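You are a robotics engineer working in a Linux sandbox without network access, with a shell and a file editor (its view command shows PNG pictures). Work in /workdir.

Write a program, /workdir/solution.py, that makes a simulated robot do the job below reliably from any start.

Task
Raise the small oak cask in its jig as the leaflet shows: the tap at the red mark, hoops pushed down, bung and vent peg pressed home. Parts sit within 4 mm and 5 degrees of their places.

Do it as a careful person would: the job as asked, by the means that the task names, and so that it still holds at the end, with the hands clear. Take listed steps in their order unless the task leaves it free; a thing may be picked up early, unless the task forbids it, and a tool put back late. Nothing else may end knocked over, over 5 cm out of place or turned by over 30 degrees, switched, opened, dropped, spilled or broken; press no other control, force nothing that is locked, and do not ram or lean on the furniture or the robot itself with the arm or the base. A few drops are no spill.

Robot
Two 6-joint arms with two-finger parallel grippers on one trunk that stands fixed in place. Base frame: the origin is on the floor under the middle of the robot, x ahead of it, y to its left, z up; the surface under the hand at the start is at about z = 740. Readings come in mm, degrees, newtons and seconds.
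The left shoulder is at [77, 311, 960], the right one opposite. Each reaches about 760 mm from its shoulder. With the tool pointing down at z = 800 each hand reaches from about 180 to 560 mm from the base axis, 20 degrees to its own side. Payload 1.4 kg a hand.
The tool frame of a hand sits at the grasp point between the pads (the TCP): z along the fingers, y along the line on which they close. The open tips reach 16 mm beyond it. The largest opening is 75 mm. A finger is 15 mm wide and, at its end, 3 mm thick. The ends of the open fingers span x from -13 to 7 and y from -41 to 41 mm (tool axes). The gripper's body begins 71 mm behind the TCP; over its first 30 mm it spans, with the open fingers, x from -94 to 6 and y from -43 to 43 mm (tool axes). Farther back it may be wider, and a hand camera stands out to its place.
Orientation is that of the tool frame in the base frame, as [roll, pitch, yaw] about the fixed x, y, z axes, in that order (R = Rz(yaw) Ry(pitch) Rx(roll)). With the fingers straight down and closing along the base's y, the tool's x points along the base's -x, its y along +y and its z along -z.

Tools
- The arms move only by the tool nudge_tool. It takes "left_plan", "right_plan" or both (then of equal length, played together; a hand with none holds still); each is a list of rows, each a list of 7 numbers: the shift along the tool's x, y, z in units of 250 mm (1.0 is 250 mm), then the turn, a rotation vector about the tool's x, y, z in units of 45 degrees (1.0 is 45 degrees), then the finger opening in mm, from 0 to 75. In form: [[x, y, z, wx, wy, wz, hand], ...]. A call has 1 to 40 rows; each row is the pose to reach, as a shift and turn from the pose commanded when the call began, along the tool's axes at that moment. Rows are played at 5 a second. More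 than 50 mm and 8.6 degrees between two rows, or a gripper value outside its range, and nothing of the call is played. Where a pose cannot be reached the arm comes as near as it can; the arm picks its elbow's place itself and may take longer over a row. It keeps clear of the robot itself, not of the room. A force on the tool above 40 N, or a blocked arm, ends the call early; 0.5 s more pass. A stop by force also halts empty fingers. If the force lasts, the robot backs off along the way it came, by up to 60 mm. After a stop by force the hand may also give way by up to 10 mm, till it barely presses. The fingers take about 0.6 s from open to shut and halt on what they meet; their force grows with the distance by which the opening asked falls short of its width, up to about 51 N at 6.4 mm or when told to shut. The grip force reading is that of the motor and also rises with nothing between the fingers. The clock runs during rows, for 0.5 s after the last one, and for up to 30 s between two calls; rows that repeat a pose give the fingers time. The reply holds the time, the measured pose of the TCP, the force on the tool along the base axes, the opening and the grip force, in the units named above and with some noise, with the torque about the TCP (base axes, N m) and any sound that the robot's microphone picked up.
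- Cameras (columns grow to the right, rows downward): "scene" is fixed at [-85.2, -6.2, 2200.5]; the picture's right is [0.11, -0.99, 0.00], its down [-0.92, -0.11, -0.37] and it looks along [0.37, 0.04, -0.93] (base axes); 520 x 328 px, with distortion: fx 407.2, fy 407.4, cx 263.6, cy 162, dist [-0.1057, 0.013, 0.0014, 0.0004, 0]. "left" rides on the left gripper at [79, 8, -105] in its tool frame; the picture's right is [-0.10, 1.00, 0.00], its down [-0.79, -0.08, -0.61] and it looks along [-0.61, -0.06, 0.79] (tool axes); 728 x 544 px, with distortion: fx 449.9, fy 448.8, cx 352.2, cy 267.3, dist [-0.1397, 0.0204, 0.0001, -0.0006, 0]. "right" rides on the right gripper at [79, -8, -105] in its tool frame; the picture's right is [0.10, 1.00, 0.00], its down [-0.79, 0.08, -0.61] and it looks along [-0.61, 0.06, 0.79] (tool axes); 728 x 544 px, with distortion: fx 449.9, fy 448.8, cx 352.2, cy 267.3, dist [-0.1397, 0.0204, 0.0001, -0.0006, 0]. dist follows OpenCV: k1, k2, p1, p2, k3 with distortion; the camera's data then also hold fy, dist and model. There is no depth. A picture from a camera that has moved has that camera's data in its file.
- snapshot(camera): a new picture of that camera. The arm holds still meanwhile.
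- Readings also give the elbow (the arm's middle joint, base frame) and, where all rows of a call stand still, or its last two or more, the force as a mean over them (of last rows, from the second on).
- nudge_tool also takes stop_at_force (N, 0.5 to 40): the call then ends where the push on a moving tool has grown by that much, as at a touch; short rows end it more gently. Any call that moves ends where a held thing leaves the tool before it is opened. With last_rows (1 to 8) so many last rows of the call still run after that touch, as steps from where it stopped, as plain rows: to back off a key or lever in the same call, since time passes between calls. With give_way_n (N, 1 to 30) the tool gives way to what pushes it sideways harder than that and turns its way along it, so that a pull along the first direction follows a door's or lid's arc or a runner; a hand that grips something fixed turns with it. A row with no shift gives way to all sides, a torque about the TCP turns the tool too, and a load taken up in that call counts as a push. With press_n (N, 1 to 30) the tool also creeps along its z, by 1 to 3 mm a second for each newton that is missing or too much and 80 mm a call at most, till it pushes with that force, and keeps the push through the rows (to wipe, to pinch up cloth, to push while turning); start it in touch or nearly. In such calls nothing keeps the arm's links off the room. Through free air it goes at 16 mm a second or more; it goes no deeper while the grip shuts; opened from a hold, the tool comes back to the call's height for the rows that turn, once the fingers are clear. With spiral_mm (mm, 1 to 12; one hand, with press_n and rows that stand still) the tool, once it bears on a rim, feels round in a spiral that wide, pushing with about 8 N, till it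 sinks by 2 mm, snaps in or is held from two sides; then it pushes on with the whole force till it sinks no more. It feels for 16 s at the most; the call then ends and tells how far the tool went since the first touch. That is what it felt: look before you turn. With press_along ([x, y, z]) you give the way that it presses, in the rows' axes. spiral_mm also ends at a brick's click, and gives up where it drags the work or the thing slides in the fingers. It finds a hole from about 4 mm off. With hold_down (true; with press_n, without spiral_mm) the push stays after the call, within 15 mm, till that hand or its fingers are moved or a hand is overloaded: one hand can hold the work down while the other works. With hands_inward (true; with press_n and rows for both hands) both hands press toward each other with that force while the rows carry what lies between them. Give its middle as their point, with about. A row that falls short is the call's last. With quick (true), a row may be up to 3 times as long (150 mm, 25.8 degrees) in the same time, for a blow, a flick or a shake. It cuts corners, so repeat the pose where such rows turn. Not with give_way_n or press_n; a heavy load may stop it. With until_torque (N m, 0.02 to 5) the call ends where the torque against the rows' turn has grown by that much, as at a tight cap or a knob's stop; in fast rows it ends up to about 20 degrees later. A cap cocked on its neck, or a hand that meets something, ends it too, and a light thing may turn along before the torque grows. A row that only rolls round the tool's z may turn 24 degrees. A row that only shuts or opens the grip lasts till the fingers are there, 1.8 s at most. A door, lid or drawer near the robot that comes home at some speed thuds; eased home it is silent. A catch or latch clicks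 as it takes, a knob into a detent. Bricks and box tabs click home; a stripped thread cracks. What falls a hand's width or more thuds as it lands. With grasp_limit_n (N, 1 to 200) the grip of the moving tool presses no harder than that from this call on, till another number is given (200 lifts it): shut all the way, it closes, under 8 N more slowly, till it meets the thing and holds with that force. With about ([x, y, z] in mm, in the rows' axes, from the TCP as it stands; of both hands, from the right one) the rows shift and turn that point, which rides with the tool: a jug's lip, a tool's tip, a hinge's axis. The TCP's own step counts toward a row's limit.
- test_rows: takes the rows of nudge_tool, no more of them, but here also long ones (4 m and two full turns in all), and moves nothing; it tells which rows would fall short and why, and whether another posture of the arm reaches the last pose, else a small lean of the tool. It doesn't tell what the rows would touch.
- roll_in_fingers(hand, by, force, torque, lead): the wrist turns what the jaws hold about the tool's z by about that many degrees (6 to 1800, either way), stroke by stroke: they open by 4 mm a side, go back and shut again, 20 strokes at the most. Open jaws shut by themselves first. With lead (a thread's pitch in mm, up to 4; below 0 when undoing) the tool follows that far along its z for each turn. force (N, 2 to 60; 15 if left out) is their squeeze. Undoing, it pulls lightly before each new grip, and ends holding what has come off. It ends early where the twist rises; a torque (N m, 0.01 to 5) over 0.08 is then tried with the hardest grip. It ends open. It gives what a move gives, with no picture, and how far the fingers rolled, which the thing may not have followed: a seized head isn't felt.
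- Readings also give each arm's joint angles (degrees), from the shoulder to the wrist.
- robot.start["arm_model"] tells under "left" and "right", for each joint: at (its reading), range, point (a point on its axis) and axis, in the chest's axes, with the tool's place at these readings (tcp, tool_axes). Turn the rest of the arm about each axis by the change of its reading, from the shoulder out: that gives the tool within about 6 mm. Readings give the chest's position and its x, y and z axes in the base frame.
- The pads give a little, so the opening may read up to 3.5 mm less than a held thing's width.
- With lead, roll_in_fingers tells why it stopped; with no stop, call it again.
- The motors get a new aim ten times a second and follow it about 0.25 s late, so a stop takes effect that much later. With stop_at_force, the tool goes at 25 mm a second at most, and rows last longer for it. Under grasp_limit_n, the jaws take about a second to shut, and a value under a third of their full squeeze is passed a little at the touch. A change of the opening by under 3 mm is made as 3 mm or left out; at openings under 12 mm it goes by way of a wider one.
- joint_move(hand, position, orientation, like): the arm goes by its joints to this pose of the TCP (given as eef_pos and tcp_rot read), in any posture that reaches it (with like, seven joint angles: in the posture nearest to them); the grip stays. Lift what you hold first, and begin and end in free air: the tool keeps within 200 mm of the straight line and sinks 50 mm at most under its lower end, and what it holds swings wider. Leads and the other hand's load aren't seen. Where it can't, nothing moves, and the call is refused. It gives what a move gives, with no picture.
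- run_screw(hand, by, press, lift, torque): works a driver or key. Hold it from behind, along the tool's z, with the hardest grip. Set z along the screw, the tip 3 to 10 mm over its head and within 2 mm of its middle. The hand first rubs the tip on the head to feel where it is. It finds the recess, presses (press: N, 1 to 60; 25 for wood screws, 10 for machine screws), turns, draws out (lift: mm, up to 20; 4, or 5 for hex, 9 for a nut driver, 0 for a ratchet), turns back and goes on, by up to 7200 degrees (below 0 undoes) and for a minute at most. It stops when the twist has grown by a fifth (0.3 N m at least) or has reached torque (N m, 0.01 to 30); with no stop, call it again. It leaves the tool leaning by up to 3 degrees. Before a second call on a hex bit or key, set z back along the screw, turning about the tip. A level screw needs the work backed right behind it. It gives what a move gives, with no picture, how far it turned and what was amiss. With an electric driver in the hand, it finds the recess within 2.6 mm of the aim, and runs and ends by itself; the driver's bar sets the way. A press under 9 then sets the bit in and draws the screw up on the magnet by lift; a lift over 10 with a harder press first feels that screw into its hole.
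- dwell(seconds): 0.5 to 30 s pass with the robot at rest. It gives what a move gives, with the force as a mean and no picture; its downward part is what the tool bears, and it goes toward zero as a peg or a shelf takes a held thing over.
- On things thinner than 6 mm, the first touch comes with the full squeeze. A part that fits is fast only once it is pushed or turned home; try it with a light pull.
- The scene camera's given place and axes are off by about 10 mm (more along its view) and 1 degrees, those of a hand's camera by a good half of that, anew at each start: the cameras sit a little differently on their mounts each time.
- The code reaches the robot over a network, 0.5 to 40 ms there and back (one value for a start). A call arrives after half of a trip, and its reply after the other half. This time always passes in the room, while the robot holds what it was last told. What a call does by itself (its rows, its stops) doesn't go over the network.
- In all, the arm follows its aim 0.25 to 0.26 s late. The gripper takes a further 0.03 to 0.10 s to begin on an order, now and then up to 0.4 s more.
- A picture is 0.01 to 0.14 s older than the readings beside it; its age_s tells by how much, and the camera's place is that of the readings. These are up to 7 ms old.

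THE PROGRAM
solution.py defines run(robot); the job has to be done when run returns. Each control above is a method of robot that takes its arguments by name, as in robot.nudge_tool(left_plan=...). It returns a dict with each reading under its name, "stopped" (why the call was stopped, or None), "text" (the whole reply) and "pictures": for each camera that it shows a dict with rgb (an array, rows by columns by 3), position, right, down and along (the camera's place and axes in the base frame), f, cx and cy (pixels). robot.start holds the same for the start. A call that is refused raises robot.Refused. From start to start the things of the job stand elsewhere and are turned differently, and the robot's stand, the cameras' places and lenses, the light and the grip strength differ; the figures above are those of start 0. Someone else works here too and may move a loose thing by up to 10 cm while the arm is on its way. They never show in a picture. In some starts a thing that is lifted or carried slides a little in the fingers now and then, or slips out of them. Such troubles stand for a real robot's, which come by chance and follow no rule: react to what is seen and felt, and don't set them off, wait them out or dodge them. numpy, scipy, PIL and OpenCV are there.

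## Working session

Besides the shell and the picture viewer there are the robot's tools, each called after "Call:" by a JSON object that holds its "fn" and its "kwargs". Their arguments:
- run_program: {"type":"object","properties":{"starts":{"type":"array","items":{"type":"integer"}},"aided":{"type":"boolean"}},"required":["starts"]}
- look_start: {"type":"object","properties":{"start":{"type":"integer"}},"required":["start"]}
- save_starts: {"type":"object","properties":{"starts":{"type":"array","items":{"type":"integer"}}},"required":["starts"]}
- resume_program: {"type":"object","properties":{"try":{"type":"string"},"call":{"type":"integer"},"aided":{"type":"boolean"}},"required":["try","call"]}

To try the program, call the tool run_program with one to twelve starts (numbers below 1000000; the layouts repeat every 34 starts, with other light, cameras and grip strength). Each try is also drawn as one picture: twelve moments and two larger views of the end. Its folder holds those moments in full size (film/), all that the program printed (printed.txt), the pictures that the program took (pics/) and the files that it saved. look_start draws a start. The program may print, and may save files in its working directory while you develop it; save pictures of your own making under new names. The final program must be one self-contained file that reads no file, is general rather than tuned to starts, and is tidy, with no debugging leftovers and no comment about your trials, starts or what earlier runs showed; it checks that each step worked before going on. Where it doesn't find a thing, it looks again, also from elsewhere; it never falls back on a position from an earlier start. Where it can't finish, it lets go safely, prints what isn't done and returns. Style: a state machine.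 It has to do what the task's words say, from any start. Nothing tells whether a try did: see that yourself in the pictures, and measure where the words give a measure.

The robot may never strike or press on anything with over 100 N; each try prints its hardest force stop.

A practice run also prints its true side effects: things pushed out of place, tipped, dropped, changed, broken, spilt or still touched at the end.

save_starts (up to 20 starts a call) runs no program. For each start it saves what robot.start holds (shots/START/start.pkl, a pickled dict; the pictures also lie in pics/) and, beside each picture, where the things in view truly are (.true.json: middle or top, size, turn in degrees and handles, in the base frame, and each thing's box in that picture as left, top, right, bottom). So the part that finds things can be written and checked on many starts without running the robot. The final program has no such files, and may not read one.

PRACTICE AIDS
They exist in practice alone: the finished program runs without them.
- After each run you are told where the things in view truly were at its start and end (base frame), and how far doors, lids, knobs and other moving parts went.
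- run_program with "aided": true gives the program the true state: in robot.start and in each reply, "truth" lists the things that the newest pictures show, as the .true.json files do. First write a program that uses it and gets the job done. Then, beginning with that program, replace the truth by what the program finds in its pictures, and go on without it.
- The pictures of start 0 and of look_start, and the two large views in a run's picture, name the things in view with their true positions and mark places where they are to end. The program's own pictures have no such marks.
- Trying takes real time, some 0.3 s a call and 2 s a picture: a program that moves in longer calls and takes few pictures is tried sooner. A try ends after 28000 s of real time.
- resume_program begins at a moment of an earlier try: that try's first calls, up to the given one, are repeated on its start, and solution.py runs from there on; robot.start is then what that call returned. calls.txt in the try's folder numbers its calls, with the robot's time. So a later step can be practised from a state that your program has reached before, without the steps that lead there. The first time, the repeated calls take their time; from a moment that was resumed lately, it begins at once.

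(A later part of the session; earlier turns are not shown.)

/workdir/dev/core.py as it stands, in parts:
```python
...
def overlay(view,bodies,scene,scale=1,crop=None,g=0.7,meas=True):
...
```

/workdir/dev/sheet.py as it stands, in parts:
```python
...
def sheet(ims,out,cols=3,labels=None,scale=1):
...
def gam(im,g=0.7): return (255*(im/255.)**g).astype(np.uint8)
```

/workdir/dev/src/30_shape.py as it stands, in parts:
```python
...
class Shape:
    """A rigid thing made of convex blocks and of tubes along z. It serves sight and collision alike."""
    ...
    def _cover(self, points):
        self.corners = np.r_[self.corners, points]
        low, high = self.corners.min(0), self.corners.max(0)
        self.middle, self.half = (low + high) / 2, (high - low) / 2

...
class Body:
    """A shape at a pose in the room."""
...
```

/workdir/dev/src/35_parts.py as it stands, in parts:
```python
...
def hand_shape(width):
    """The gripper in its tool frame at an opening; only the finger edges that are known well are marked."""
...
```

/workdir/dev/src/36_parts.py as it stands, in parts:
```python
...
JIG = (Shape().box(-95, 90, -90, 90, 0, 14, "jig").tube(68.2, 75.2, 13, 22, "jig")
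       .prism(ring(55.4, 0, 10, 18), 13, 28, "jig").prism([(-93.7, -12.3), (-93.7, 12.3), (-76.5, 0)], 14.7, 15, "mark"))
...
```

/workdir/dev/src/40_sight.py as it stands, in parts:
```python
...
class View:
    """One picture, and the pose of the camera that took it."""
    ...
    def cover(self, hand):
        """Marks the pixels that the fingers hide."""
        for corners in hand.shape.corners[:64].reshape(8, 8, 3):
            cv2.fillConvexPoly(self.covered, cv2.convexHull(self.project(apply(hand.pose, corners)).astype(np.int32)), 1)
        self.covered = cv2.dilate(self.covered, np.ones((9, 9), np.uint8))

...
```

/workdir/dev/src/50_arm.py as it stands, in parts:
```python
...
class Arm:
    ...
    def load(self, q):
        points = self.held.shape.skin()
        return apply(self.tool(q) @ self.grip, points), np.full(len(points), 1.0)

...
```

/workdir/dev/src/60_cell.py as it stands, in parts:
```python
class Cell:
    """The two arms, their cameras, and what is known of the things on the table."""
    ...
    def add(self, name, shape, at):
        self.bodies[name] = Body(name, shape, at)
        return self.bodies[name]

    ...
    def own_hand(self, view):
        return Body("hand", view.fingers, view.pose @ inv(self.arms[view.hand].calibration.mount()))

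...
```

Call:
{"fn": "run_program", "kwargs": {"starts": [0,1,2], "aided": true}}

```text
start 0: the program ran to its end; ended at 130 s after 66 calls; force stops 0; side effects: none; picture: runs/008_start0/film.png
truly, at the start (base frame, mm): tap stave middle [304.0, -11.0, 821.0], turned -73.0 degrees; oak stave middle [332.0, -57.0, 821.0], turned -73.0 degrees; oak stave middle [347.0, -106.0, 821.0], turned -73.0 degrees; oak stave middle [361.0, -156.0, 821.0], turned -73.0 degrees; oak stave middle [376.0, -206.0, 821.0], turned -73.0 degrees; oak stave middle [452.0, 502.0, 821.0], turned -110.0 degrees; oak stave middle [434.0, 454.0, 821.0], turned -110.0 degrees; oak stave middle [417.0, 404.0, 821.0], turned -110.0 degrees; oak stave middle [398.0, 356.0, 821.0], turned -110.0 degrees; oak stave middle [379.0, 307.0, 821.0], turned -110.0 degrees; iron hoop middle [601.0, 271.0, 750.0], turned -75.0 degrees; iron hoop middle [625.0, 475.0, 750.0], turned -108.0 degrees; copper hoop middle [702.0, -276.0, 748.0], turned -114.0 degrees; cask bottom middle [641.0, 84.0, 751.0], turned -83.0 degrees; cask head middle [581.0, -72.0, 750.0], turned -94.0 degrees; rubber bung middle [505.0, -397.0, 761.0], turned -121.0 degrees
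truly, at the end (base frame, mm): tap stave middle [304.0, -11.0, 821.0], turned -73.0 degrees; oak stave middle [332.0, -57.0, 821.0], turned -73.0 degrees; oak stave middle [347.0, -106.0, 821.0], turned -73.0 degrees; oak stave middle [361.0, -156.0, 821.0], turned -73.0 degrees; oak stave middle [376.0, -206.0, 821.0], turned -73.0 degrees; oak stave middle [452.0, 502.0, 821.0], turned -110.0 degrees; oak stave middle [398.0, 356.0, 821.0], turned -110.0 degrees; oak stave middle [379.0, 307.0, 821.0], turned -110.0 degrees; iron hoop middle [601.0, 271.0, 750.0], turned -75.0 degrees; iron hoop middle [625.0, 475.0, 750.0], turned -108.0 degrees; copper hoop middle [702.0, -276.0, 748.0], turned -114.0 degrees; cask bottom middle [641.0, 84.0, 751.0], turned -83.0 degrees; cask head middle [581.0, -72.0, 750.0], turned -94.0 degrees; rubber bung middle [505.0, -397.0, 761.0], turned -121.0 degrees; vent peg middle [547.0, -423.0, 766.0], turned -121.0 degrees; stave holder middle [421.0, 403.0, 753.0], turned -110.0 degrees
.   0.   0. ]
[30 62s 57s]  fit#16 sight_jig ['030_left'] jig 0.96/0.88/100 [ 15.1 -16.9   6.4  -1.5  -0.1   2.6]
[30 62s 57s]  fit#17 sight_jig ['030_left'] jig 0.96/0.88/100 [ 0.3 -0.  -0.1 -0.  -0.1  0. ]
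[33 67s 62s]  fit#18 sight_jig ['033_left'] jig 0.96/0.87/98 [ 15.6 -15.9   8.8  -1.5  -0.1   2.5]
[33 67s 62s]  fit#19 sight_jig ['033_left'] jig 0.96/0.87/98 [-0.1 -0.   0.  -0.   0.   0. ]
[33 67s 62s] left jig [490.2  87.7 740.    0.    0.   -0.3] [0.01, -0.79, 0.71, -0.28, 0.4, 0.33, -3.94, -3.02, 5.71, -0.23, 0.14, 0.18, 0.02, 0.01, 0.83, 0.17, -0.64, 0.01, 0.17, -0.1, 0.57, -0.12] [0.3 0.3 0.4 0.5 0.5 0.6 0.6 0.7 0.6 0.6 0.7 0.5]
[49 98s 89s]  fit#20 sight_fingers ['049_right'] hand 0.96/0.00/90 [ 2.1  0.  -2.2 -0.4  0.1 -0. ]
[49 98s 90s]  fit#21 sight_jig ['049_right'] jig 0.77/0.37/60 [-14.   -1.7  35.3  -1.5   0.   -0.1]
[49 98s 90s]  fit#22 sight_jig ['049_right'] jig 0.76/0.43/60 [ 6.   0.3  3.1  0.1 -0.8 -0.2]
[52 102s 94s]  fit#23 sight_fingers ['052_right'] hand 0.90/0.00/90 [ 2.2  0.1 -2.2 -0.3  0.  -0.1]
[52 102s 94s]  fit#24 sight_jig ['052_right'] jig 0.99/0.84/107 [-21.4  21.4  -2.5  -0.6   0.9   0.5]
[52 102s 94s]  fit#25 sight_jig ['052_right'] jig 0.99/0.84/107 [-0.3 -0.1 -0.  -0.   0.   0. ]
[55 105s 98s]  fit#26 sight_fingers ['055_right'] hand 0.94/0.00/90 [ 2.   0.1 -2.3 -0.3  0.1 -0. ]
[55 105s 98s]  fit#27 sight_jig ['055_right'] jig 0.97/0.87/84 [-17.6  13.1  -9.6  -1.3  -0.2   3. ]
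[55 105s 98s]  fit#28 sight_jig ['055_right'] jig 0.97/0.88/83 [ 0.2 -0.1 -0.1 -0.  -0.  -0. ]
[58 109s 102s]  fit#29 sight_fingers ['058_right'] hand 0.95/0.00/89 [ 2.3  0.2 -2.  -0.2  0.  -0. ]
[58 109s 102s]  fit#30 sight_jig ['058_right'] jig 0.98/0.87/85 [-19.6  15.2  -5.4  -0.9   0.1   3.2]
[58 109s 102s]  fit#31 sight_jig ['058_right'] jig 0.98/0.86/85 [-0.1 -0.1 -0.  -0.   0.   0. ]
[61 113s 107s]  fit#32 sight_jig ['061_right'] jig 0.97/0.85/108 [-22.8  -9.4  -8.8  -1.5   0.1   3. ]
[61 113s 107s]  fit#33 sight_jig ['061_right'] jig 0.97/0.85/109 [ 0.   0.1  0.   0.  -0.  -0. ]
[64 120s 113s]  fit#34 sight_jig ['064_right'] jig 0.98/0.78/97 [-21.6 -13.8   0.4  -0.2   0.1   3. ]
[64 120s 113s]  fit#35 sight_jig ['064_right'] jig 0.98/0.78/97 [-0.  -0.1 -0.  -0.   0.   0. ]
[64 120s 113s] right jig [490.2  87.7 740.    0.    0.   -0.3] [-0.11, 0.41, 0.14, 1.21, -0.02, -2.82, 2.17, 0.16, -2.23, -0.27, 0.08, -0.02, 5.17, -0.38, 0.65, -0.11, -1.26, -0.15, 0.06, 0.08, 0.6, 0.13] [0.5 0.2 0.2 0.2 0.4 1.2 0.7 0.9 0.5 0.5]
[66 130s 120s] done

start 1: the program ran to its end; ended at 130 s after 65 calls; force stops 0; side effects: none; picture: runs/008_start1/film.png
truly, at the start (base frame, mm): tap stave middle [343.0, -121.0, 821.0], turned -69.0 degrees; oak stave middle [375.0, -165.0, 821.0], turned -69.0 degrees; oak stave middle [394.0, -213.0, 821.0], turned -69.0 degrees; oak stave middle [413.0, -262.0, 821.0], turned -69.0 degrees; oak stave middle [432.0, -310.0, 821.0], turned -69.0 degrees; oak stave middle [453.0, 448.0, 821.0], turned -94.0 degrees; oak stave middle [449.0, 397.0, 821.0], turned -94.0 degrees; oak stave middle [447.0, 345.0, 821.0], turned -94.0 degrees; oak stave middle [441.0, 293.0, 821.0], turned -94.0 degrees; oak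 stave middle [438.0, 241.0, 821.0], turned -94.0 degrees; iron hoop middle [588.0, 255.0, 750.0], turned -91.0 degrees; iron hoop middle [714.0, 426.0, 750.0], turned -113.0 degrees; copper hoop middle [682.0, -282.0, 748.0], turned -118.0 degrees; cask bottom middle [657.0, 61.0, 751.0], turned -71.0 degrees; cask head middle [658.0, -85.0, 750.0], turned -96.0 degrees; rubber bung middle [487.0, -424.0, 761.0], turned -72.0 degrees
truly, at the end (base frame, mm): tap stave middle [343.0, -121.0, 821.0], turned -69.0 degrees; oak stave middle [375.0, -165.0, 821.0], turned -69.0 degrees; oak stave middle [394.0, -213.0, 821.0], turned -69.0 degrees; oak stave middle [413.0, -262.0, 821.0], turned -69.0 degrees; oak stave middle [432.0, -310.0, 821.0], turned -69.0 degrees; oak stave middle [453.0, 448.0, 821.0], turned -94.0 degrees; oak stave middle [449.0, 397.0, 821.0], turned -94.0 degrees; oak stave middle [447.0, 345.0, 821.0], turned -94.0 degrees; oak stave middle [441.0, 293.0, 821.0], turned -94.0 degrees; oak stave middle [438.0, 241.0, 821.0], turned -94.0 degrees; iron hoop middle [588.0, 255.0, 750.0], turned -91.0 degrees; iron hoop middle [714.0, 426.0, 750.0], turned -113.0 degrees; copper hoop middle [682.0, -282.0, 748.0], turned -118.0 degrees; cask bottom middle [657.0, 61.0, 751.0], turned -71.0 degrees; cask head middle [658.0, -85.0, 750.0], turned -96.0 degrees; rubber bung middle [487.0, -424.0, 761.0], turned -72.0 degrees
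 -0. ]
[29 62s 56s]  fit#16 sight_jig ['029_left'] jig 0.58/0.52/107 [ -7.1 -19.7   0.3  -5.4   2.1   0.8]
[29 62s 56s]  fit#17 sight_jig ['029_left'] jig 0.99/0.88/106 [ -7.1 -27.5 -15.   -4.    0.6   2.3]
[32 67s 61s]  fit#18 sight_jig ['032_left'] jig 0.99/0.83/104 [-5.2 -7.7 -2.3  3.1  0.  -8.4]
[32 67s 61s]  fit#19 sight_jig ['032_left'] jig 0.99/0.83/104 [-0.  -0.1 -0.  -0.   0.  -0. ]
[32 67s 61s] left jig [476.1  87.9 740.    0.    0.   -0.2] [0.0, -0.92, 0.67, 2.82, 0.5, -1.84, -5.26, -1.55, 18.48, -0.3, 0.06, 0.02, 0.01, 0.0, -1.23, 0.36, -0.51, 0.0, 0.14, 0.02, 0.48, 0.01] [0.3 0.3 0.3 0.4 0.4 0.9 0.5 0.7 0.4 0.7 0.3]
[48 98s 88s]  fit#20 sight_fingers ['048_right'] hand 0.94/0.00/86 [  0.3   6.4 -12.2   0.2  -0.1  -0. ]
[48 98s 88s]  fit#21 sight_jig ['048_right'] jig 0.98/0.88/74 [ 3.3  4.6  0.6  2.4  0.5 -3.5]
[48 98s 88s]  fit#22 sight_jig ['048_right'] jig 0.98/0.88/73 [-0.2  0.1  0.1  0.   0.   0. ]
[51 102s 93s]  fit#23 sight_fingers ['051_right'] hand 0.91/0.00/86 [ -0.5   6.2 -12.2   0.1   0.2  -0.2]
[51 102s 93s]  fit#24 sight_jig ['051_right'] jig 0.99/0.85/98 [-18.7   8.7  -4.3  -0.8  -0.2   3.1]
[51 102s 93s]  fit#25 sight_jig ['051_right'] jig 0.99/0.85/98 [-0.1  0.1  0.   0.   0.   0. ]
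[54 105s 96s]  fit#26 sight_fingers ['054_right'] hand 0.90/0.00/85 [ -0.3   6.  -12.1   0.    0.1  -0.2]
[54 105s 96s]  fit#27 sight_jig ['054_right'] jig 0.98/0.86/74 [-19.9   9.8  -5.4  -0.7   0.    3.1]
[54 105s 96s]  fit#28 sight_jig ['054_right'] jig 0.98/0.86/74 [-0.1 -0.  -0.  -0.   0.   0. ]
[57 108s 100s]  fit#29 sight_fingers ['057_right'] hand 0.95/0.00/86 [  0.    6.3 -12.    0.2   0.   -0.1]
[57 108s 100s]  fit#30 sight_jig ['057_right'] jig 0.98/0.86/73 [-18.5  12.1  -6.8  -0.9   0.    2.8]
[57 108s 100s]  fit#31 sight_jig ['057_right'] jig 0.98/0.86/73 [-0.2 -0.   0.   0.   0.   0. ]
[60 112s 104s]  fit#32 sight_jig ['060_right'] jig 0.99/0.85/93 [-16.6 -10.6 -10.4  -1.5  -0.3   3.1]
[60 112s 104s]  fit#33 sight_jig ['060_right'] jig 0.98/0.85/97 [ 0.1 -0.2 -0.2 -0.  -0.   0.1]
[63 120s 111s]  fit#34 sight_jig ['063_right'] jig 0.99/0.83/96 [-16.7 -15.3  -0.8  -0.4  -0.1   3.2]
[63 120s 111s]  fit#35 sight_jig ['063_right'] jig 0.99/0.83/96 [ 0. -0. -0. -0. -0.  0.]
[63 120s 111s] right jig [476.1  87.9 740.    0.    0.   -0.2] [0.06, -0.29, 1.1, 0.84, -0.2, -0.74, -0.09, 6.32, -12.03, 0.21, 0.08, -0.09, -7.42, -3.15, -2.27, 0.67, -1.43, 0.08, 0.12, 0.05, 0.35, 0.09] [0.4 0.3 0.4 0.4 0.1 1.2 0.6 0.2 0.5 0.7 0.8]
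[65 130s 119s] done

start 2: the program ran to its end; ended at 125 s after 64 calls; force stops 0; side effects: none; picture: runs/008_start2/film.png
truly, at the start (base frame, mm): tap stave middle [424.0, -76.0, 821.0], turned -87.0 degrees; oak stave middle [441.0, -127.0, 821.0], turned -87.0 degrees; oak stave middle [444.0, -179.0, 821.0], turned -87.0 degrees; oak stave middle [447.0, -231.0, 821.0], turned -87.0 degrees; oak stave middle [450.0, -283.0, 821.0], turned -87.0 degrees; oak stave middle [406.0, 424.0, 821.0], turned -82.0 degrees; oak stave middle [413.0, 372.0, 821.0], turned -82.0 degrees; oak stave middle [421.0, 321.0, 821.0], turned -82.0 degrees; oak stave middle [427.0, 269.0, 821.0], turned -82.0 degrees; oak stave middle [434.0, 218.0, 821.0], turned -82.0 degrees; iron hoop middle [606.0, 277.0, 750.0], turned -114.0 degrees; iron hoop middle [588.0, 530.0, 750.0], turned -118.0 degrees; copper hoop middle [606.0, -267.0, 748.0], turned -100.0 degrees; cask bottom middle [705.0, 111.0, 751.0], turned -88.0 degrees; cask head middle [649.0, -74.0, 750.0], turned -83.0 degrees; rubber bung middle [440.0, -395.0, 761.0], turned -113.0 degrees
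truly, at the end (base frame, mm): tap stave middle [424.0, -76.0, 821.0], turned -87.0 degrees; oak stave middle [441.0, -127.0, 821.0], turned -87.0 degrees; oak stave middle [444.0, -179.0, 821.0], turned -87.0 degrees; oak stave middle [447.0, -231.0, 821.0], turned -87.0 degrees; oak stave middle [450.0, -283.0, 821.0], turned -87.0 degrees; oak stave middle [406.0, 424.0, 821.0], turned -82.0 degrees; oak stave middle [413.0, 372.0, 821.0], turned -82.0 degrees; oak stave middle [421.0, 321.0, 821.0], turned -82.0 degrees; oak stave middle [427.0, 269.0, 821.0], turned -82.0 degrees; oak stave middle [434.0, 218.0, 821.0], turned -82.0 degrees; iron hoop middle [606.0, 277.0, 750.0], turned -114.0 degrees; iron hoop middle [588.0, 530.0, 750.0], turned -118.0 degrees; copper hoop middle [606.0, -267.0, 748.0], turned -100.0 degrees; cask bottom middle [705.0, 111.0, 751.0], turned -88.0 degrees; cask head middle [649.0, -74.0, 750.0], turned -83.0 degrees; rubber bung middle [440.0, -395.0, 761.0], turned -113.0 degrees
 -9.7 -10.3   3.5  -1.6   0.7   3.4]
[29 57s 52s]  fit#16 sight_jig ['029_left'] jig 0.97/0.88/81 [  7.5 -17.7   6.   -2.7   0.1   5.3]
[29 57s 52s]  fit#17 sight_jig ['029_left'] jig 0.96/0.88/94 [ 1.6  0.8 -0.4  0.1 -0.3  0. ]
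[32 62s 58s]  fit#18 sight_jig ['032_left'] jig 0.94/0.88/103 [ 11.5 -15.1   6.9  -3.2   0.2   5.3]
[32 62s 58s]  fit#19 sight_jig ['032_left'] jig 0.94/0.88/103 [ 0. -0. -0. -0. -0.  0.]
[32 62s 58s] left jig [530.9  73.4 740.    0.    0.   -1.1] [-0.0, -0.45, 0.84, 0.84, 4.66, -0.49, 5.84, 2.25, 5.17, -0.3, 0.13, 0.3, 0.0, -0.0, 0.86, 0.3, -0.46, -0.0, 0.07, -0.09, 0.21, 0.09] [0.3 0.3 0.3 0.3 0.3 0.6 0.9 0.5 0.4 0.6 0.6]
[48 92s 83s]  fit#20 sight_fingers ['048_right'] hand 0.93/0.00/90 [ 3.4 -0.8  2.8 -0.2 -0.1 -0.5]
[48 92s 84s]  fit#21 sight_jig ['048_right'] jig 0.98/0.89/68 [-4.9 -7.9 -4.8 -3.2  0.   4.9]
[48 92s 84s]  fit#22 sight_jig ['048_right'] jig 0.97/0.89/83 [ 1.   1.  -0.5  0.1 -0.2 -0. ]
[51 96s 88s]  fit#23 sight_fingers ['051_right'] hand 0.93/0.00/90 [ 3.8 -0.8  3.1 -0.2 -0.3 -0.4]
[51 96s 88s]  fit#24 sight_jig ['051_right'] jig 0.99/0.86/108 [-13.9  11.6  -3.   -1.3  -0.3   5.8]
[51 96s 88s]  fit#25 sight_jig ['051_right'] jig 0.99/0.86/108 [-0.1 -0.  -0.  -0.   0.   0. ]
[54 100s 92s]  fit#26 sight_fingers ['054_right'] hand 0.95/0.00/90 [ 3.2 -0.6  2.9 -0.1 -0.1 -0.5]
[54 100s 92s]  fit#27 sight_jig ['054_right'] jig 0.98/0.87/78 [-13.4 -13.4  -1.7  -1.7   0.2   6.2]
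[54 100s 92s]  fit#28 sight_jig ['054_right'] jig 0.98/0.87/78 [ 0.1 -0.  -0.1 -0.  -0.   0. ]
[57 104s 96s]  fit#29 sight_fingers ['057_right'] hand 0.96/0.00/90 [ 3.5 -0.8  2.9 -0.2 -0.2 -0.5]
[57 104s 97s]  fit#30 sight_jig ['057_right'] jig 0.96/0.86/109 [-15.4  12.4  -6.2  -2.    0.3   5.5]
[57 104s 97s]  fit#31 sight_jig ['057_right'] jig 0.96/0.86/109 [ 0.3 -0.3 -0.4 -0.1 -0.  -0. ]
[60 108s 101s]  fit#32 sight_jig ['060_right'] jig 0.99/0.86/90 [-15.7  -6.1  -9.4  -2.9  -0.1   5.7]
[60 108s 101s]  fit#33 sight_jig ['060_right'] jig 0.98/0.86/111 [ 1.5 -0.3 -1.  -0.1 -0.2 -0. ]
[63 117s 109s]  fit#34 sight_jig ['063_right'] jig 0.97/0.88/109 [-9.9 12.1 -8.8 -4.1 -0.4  4.8]
[63 117s 109s]  fit#35 sight_jig ['063_right'] jig 0.97/0.88/109 [ 0.1  0.1  0.   0.  -0.   0. ]
[63 117s 109s] right jig [530.9  73.4 740.    0.    0.   -1.1] [-0.28, -1.25, 0.67, 0.6, 0.03, -0.73, 3.84, -0.79, 2.88, -0.14, -0.34, -0.44, -9.45, -10.74, -2.36, 0.07, -0.67, -0.4, 0.13, 0.08, 0.36, -0.05] [0.4 0.4 0.3 0.5 0.3 0.9 0.8 1.1 0.8 0.9 1.1]
[64 125s 114s] done
```

View /workdir/runs/008_start1/film.png

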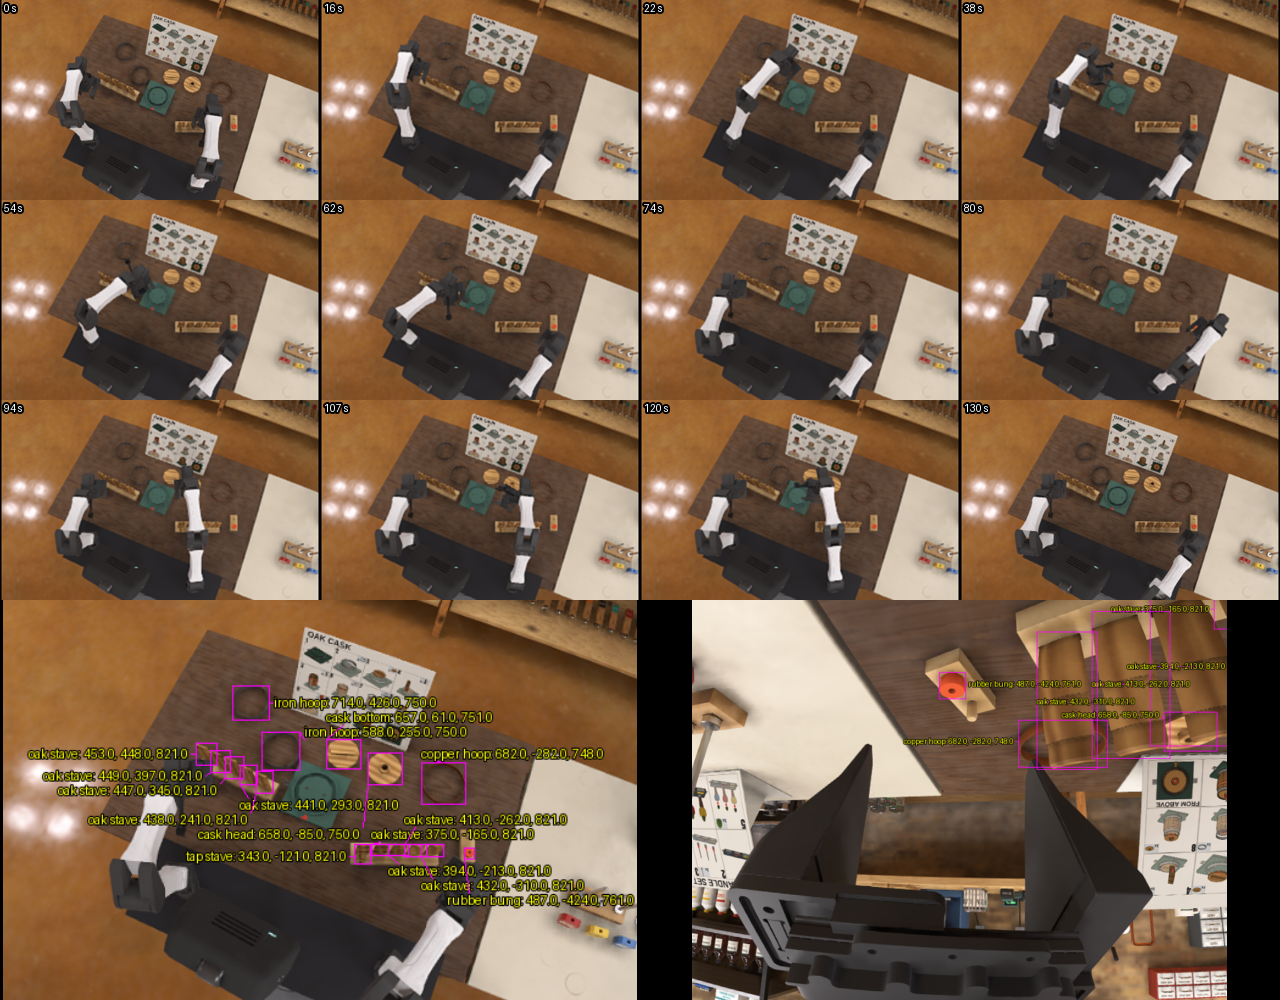

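```bash
cd /workdir; ls runs/008_start1 runs/008_start1/pics | head -80; cat dev/sheet.py; cat runs/008_start1/printed.txt | cut -c1-200 | head -30; cat runs/008_start1/calls.txt | head -20 | cut -c1-250
```

```text
runs/008_start1:
calls.txt
film
film.png
fits.pkl
pics
printed.txt
solution.py

runs/008_start1/pics:
000_left.json
000_left.png
000_right.json
000_right.png
000_scene.json
000_scene.png
007_left.json
007_left.png
010_left.json
010_left.png
014_left.json
014_left.png
017_left.json
017_left.png
021_left.json
021_left.png
025_left.json
025_left.png
029_left.json
029_left.png
033_left.json
033_left.png
037_left.json
037_left.png
041_left.json
041_left.png
047_right.json
047_right.png
050_right.json
050_right.png
054_right.json
054_right.png
058_right.json
058_right.png
061_right.json
061_right.png
065_right.json
065_right.png
068_right.json
068_right.png
072_right.json
072_right.png
075_right.json
075_right.png
079_right.json
079_right.png
import pickle,cv2,numpy as np,sys
def sheet(ims,out,cols=3,labels=None,scale=1):
    ims=[np.ascontiguousarray(i) for i in ims]
    if scale!=1: ims=[cv2.resize(i,None,fx=scale,fy=scale,interpolation=cv2.INTER_CUBIC if scale>1 else cv2.INTER_AREA) for i in ims]
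    H=max(i.shape[0] for i in ims); W=max(i.shape[1] for i in ims)
    S=np.zeros((H*((len(ims)+cols-1)//cols),W*cols,3),np.uint8)
    for k,i in enumerate(ims):
        if labels: cv2.putText(i,str(labels[k]),(4,16),0,0.55,(0,255,255),1,cv2.LINE_AA)
        S[k//cols*H:k//cols*H+i.shape[0],k%cols*W:k%cols*W+i.shape[1]]=i
    cv2.imwrite(out,S)
def gam(im,g=0.7): return (255*(im/255.)**g).astype(np.uint8)
[0 0s 0s]  fit#0 sight_fingers ['000_left'] hand 0.97/0.00/82 [-5.  -1.5 18.5 -0.3 -0.1  0. ]
[0 0s 0s]  fit#1 sight_fingers ['000_right'] hand 0.90/0.00/86 [  0.1   6.5 -11.8   0.3   0.   -0.1]
[14 27s 24s]  fit#2 sight_jig ['014_left'] jig 0.98/0.90/100 [-1.3 -2.9  8.3 -2.3  2.8  2.9]
[14 27s 24s]  fit#3 sight_jig ['014_left'] jig 0.98/0.90/100 [ 0.1  0.1 -0.   0.  -0.   0. ]
[17 33s 30s]  fit#4 sight_fingers ['017_left'] hand 0.91/0.00/82 [-5.  -1.5 18.5 -0.4 -0.1  0.1]
[17 33s 30s]  fit#5 sight_jig ['017_left'] jig 0.53/0.36/83 [-8.1 -7.8 39.3 -1.3  0.2  1.7]
[17 33s 30s]  fit#6 sight_jig ['017_left'] jig 0.47/0.31/93 [ 1.6  0.   1.6  0.  -0.3 -0. ]
[20 39s 35s]  fit#7 sight_fingers ['020_left'] hand 0.92/0.00/82 [-5.2 -1.6 18.5 -0.4 -0.  -0. ]
[20 39s 35s]  fit#8 sight_jig ['020_left'] jig 0.99/0.84/106 [20.4 -1.1  1.2  0.7 -0.9 -8.4]
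[20 39s 35s]  fit#9 sight_jig ['020_left'] jig 0.99/0.83/106 [ 0.1 -0.1 -0.1 -0.  -0.  -0. ]
[23 48s 43s]  fit#10 sight_fingers ['023_left'] hand 0.95/0.00/82 [-5.1 -1.7 18.4 -0.5 -0.1  0.1]
[23 48s 43s]  fit#11 sight_jig ['023_left'] jig 0.98/0.87/83 [ 12.6 -19.7   7.8  -1.3  -0.2   2.5]
[23 48s 43s]  fit#12 sight_jig ['023_left'] jig 0.98/0.87/82 [-0. -0.  0. -0.  0.  0.]
[26 54s 49s]  fit#13 sight_fingers ['026_left'] hand 0.96/0.00/82 [-4.8 -1.7 18.4 -0.4 -0.1  0.1]
[26 54s 49s]  fit#14 sight_jig ['026_left'] jig 0.96/0.90/100 [ -9.8 -20.4  -5.8   1.    0.3  -2.5]
[26 54s 49s]  fit#15 sight_jig ['026_left'] jig 0.97/0.90/79 [-1.3 -0.8  0.4 -0.1  0.2 -0. ]
[29 62s 56s]  fit#16 sight_jig ['029_left'] jig 0.58/0.52/107 [ -7.1 -19.7   0.3  -5.4   2.1   0.8]
[29 62s 56s]  fit#17 sight_jig ['029_left'] jig 0.99/0.88/106 [ -7.1 -27.5 -15.   -4.    0.6   2.3]
[32 67s 61s]  fit#18 sight_jig ['032_left'] jig 0.99/0.83/104 [-5.2 -7.7 -2.3  3.1  0.  -8.4]
[32 67s 61s]  fit#19 sight_jig ['032_left'] jig 0.99/0.83/104 [-0.  -0.1 -0.  -0.   0.  -0. ]
[32 67s 61s] left jig [476.1  87.9 740.    0.    0.   -0.2] [0.0, -0.92, 0.67, 2.82, 0.5, -1.84, -5.26, -1.55, 18.48, -0.3, 0.06, 0.02, 0.01, 0.0, -1.23, 0.36, -0.51, 0.0, 0.14, 0.02, 0.48, 0.01] [0.3
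[48 98s 88s]  fit#20 sight_fingers ['048_right'] hand 0.94/0.00/86 [  0.3   6.4 -12.2   0.2  -0.1  -0. ]
[48 98s 88s]  fit#21 sight_jig ['048_right'] jig 0.98/0.88/74 [ 3.3  4.6  0.6  2.4  0.5 -3.5]
[48 98s 88s]  fit#22 sight_jig ['048_right'] jig 0.98/0.88/73 [-0.2  0.1  0.1  0.   0.   0. ]
[51 102s 93s]  fit#23 sight_fingers ['051_right'] hand 0.91/0.00/86 [ -0.5   6.2 -12.2   0.1   0.2  -0.2]
[51 102s 93s]  fit#24 sight_jig ['051_right'] jig 0.99/0.85/98 [-18.7   8.7  -4.3  -0.8  -0.2   3.1]
[51 102s 93s]  fit#25 sight_jig ['051_right'] jig 0.99/0.85/98 [-0.1  0.1  0.   0.   0.   0. ]
[54 105s 96s]  fit#26 sight_fingers ['054_right'] hand 0.90/0.00/85 [ -0.3   6.  -12.1   0.    0.1  -0.2]
[54 105s 96s]  fit#27 sight_jig ['054_right'] jig 0.98/0.86/74 [-19.9   9.8  -5.4  -0.7   0.    3.1]
[54 105s 96s]  fit#28 sight_jig ['054_right'] jig 0.98/0.86/74 [-0.1 -0.  -0.  -0.   0.   0. ]
1 5.2 s nudge_tool
2 10.2 s nudge_tool
3 15.5 s nudge_tool
4 16.5 s dwell
5 16.5 s snapshot
6 18.5 s nudge_tool
7 19.5 s dwell
8 19.5 s snapshot
9 22.3 s nudge_tool
10 23.3 s dwell
11 23.3 s snapshot
12 26.3 s nudge_tool
13 27.3 s dwell
14 27.3 s snapshot
15 32.8 s nudge_tool
16 33.8 s dwell
17 33.8 s snapshot
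18 38.1 s nudge_tool
19 39.1 s dwell
20 39.1 s snapshot
```

```bash
cd /workdir/dev; cat > off.py <<'E'
from core import *
import glob,os,json,re
SH={k:v for k,v in list(globals().items()) if isinstance(v,Shape)}
def unsh(s):
    if isinstance(s,str): return SH[s]
    o=Shape(); o.planes,o.kinds,o.tubes,o.edges=s[1:5]; o._cover(s[5]); return o
class Run:
    def __init__(s,name):
        s.dir=glob.glob('/workdir/runs/%s*'%name)[0] if not os.path.isdir('/workdir/runs/'+name) else '/workdir/runs/'+name
        s.fits,s.log=pickle.load(open(s.dir+'/fits.pkl','rb'))[:2]
        s.files=sorted([f for f in glob.glob(s.dir+'/pics/*.png') if not os.path.basename(f).startswith('000')],key=lambda f:int(os.path.basename(f).split('_')[0]))
        s.snaps=[int(l.split()[0]) for l in open(s.dir+'/calls.txt') if 'snapshot' in l]
        s.start=int(s.dir.split('start')[-1].split('_')[0])
    def rgb(s,meta):
        n,c=meta['id'].split('_'); n=int(n)
        f=s.dir+'/pics/000_%s.png'%c if n==0 else s.files[meta['k'] if 'k' in meta else s.snaps.index(n)]
        return cv2.imread(f)[:,:,::-1].copy()
    def view(s,meta,at,hand): 
        v=View(dict(meta,rgb=s.rgb(meta)),at,hand); v.meta=meta; return v
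    def survey(s):
        V,jig,cal=s.log[0]; st=pickle.load(open('/workdir/shots/%d/start.pkl'%(s.start%34),'rb')); cell=Cell(SimpleNamespace(start=st))
        for h,a in cell.arms.items(): a.calibration.values,a.calibration.sightings,a.calibration.mounts=cal[h]
        cell.add('jig',JIG,jig); out=[]
        for meta,at,hand,q,bl in V:
            v=s.view(meta,at,hand); v.q=q; v.fingers=hand_shape(75); v.blockers=[Body(n,unsh(x),p) for n,x,p in bl]; v.cover(cell.own_hand(v)); out.append(v)
        return cell,out
    def show(s,k,scale=1,crop=None,after=True):
        r=s.fits[k]; B=[Body(n,unsh(x),p1 if after else p0) for n,x,p0,p1 in r['B']]; out=[]
        for (meta,at,hand,sc),at1 in zip(r['views'],r['after']):
            v=s.view(meta,at1 if after else at,hand); im=overlay(v,[B[i] for i in r['bodies']],[B[i] for i in sc],scale,crop)
            cv2.putText(im:=np.ascontiguousarray(im),'#%d %s'%(k,meta['id']),(4,34),0,0.55,(0,255,255),1,cv2.LINE_AA); out.append(im)
        return out
E
python - <<'E'
from off import *
r=Run('008_start1'); cell,V=r.survey()
sheet([gam(v.rgb[:440,:,::-1]) for v in V],'/workdir/pics/a.png',4,[v.meta['id'] for v in V],0.55)
E
```

```text
(no output)
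```

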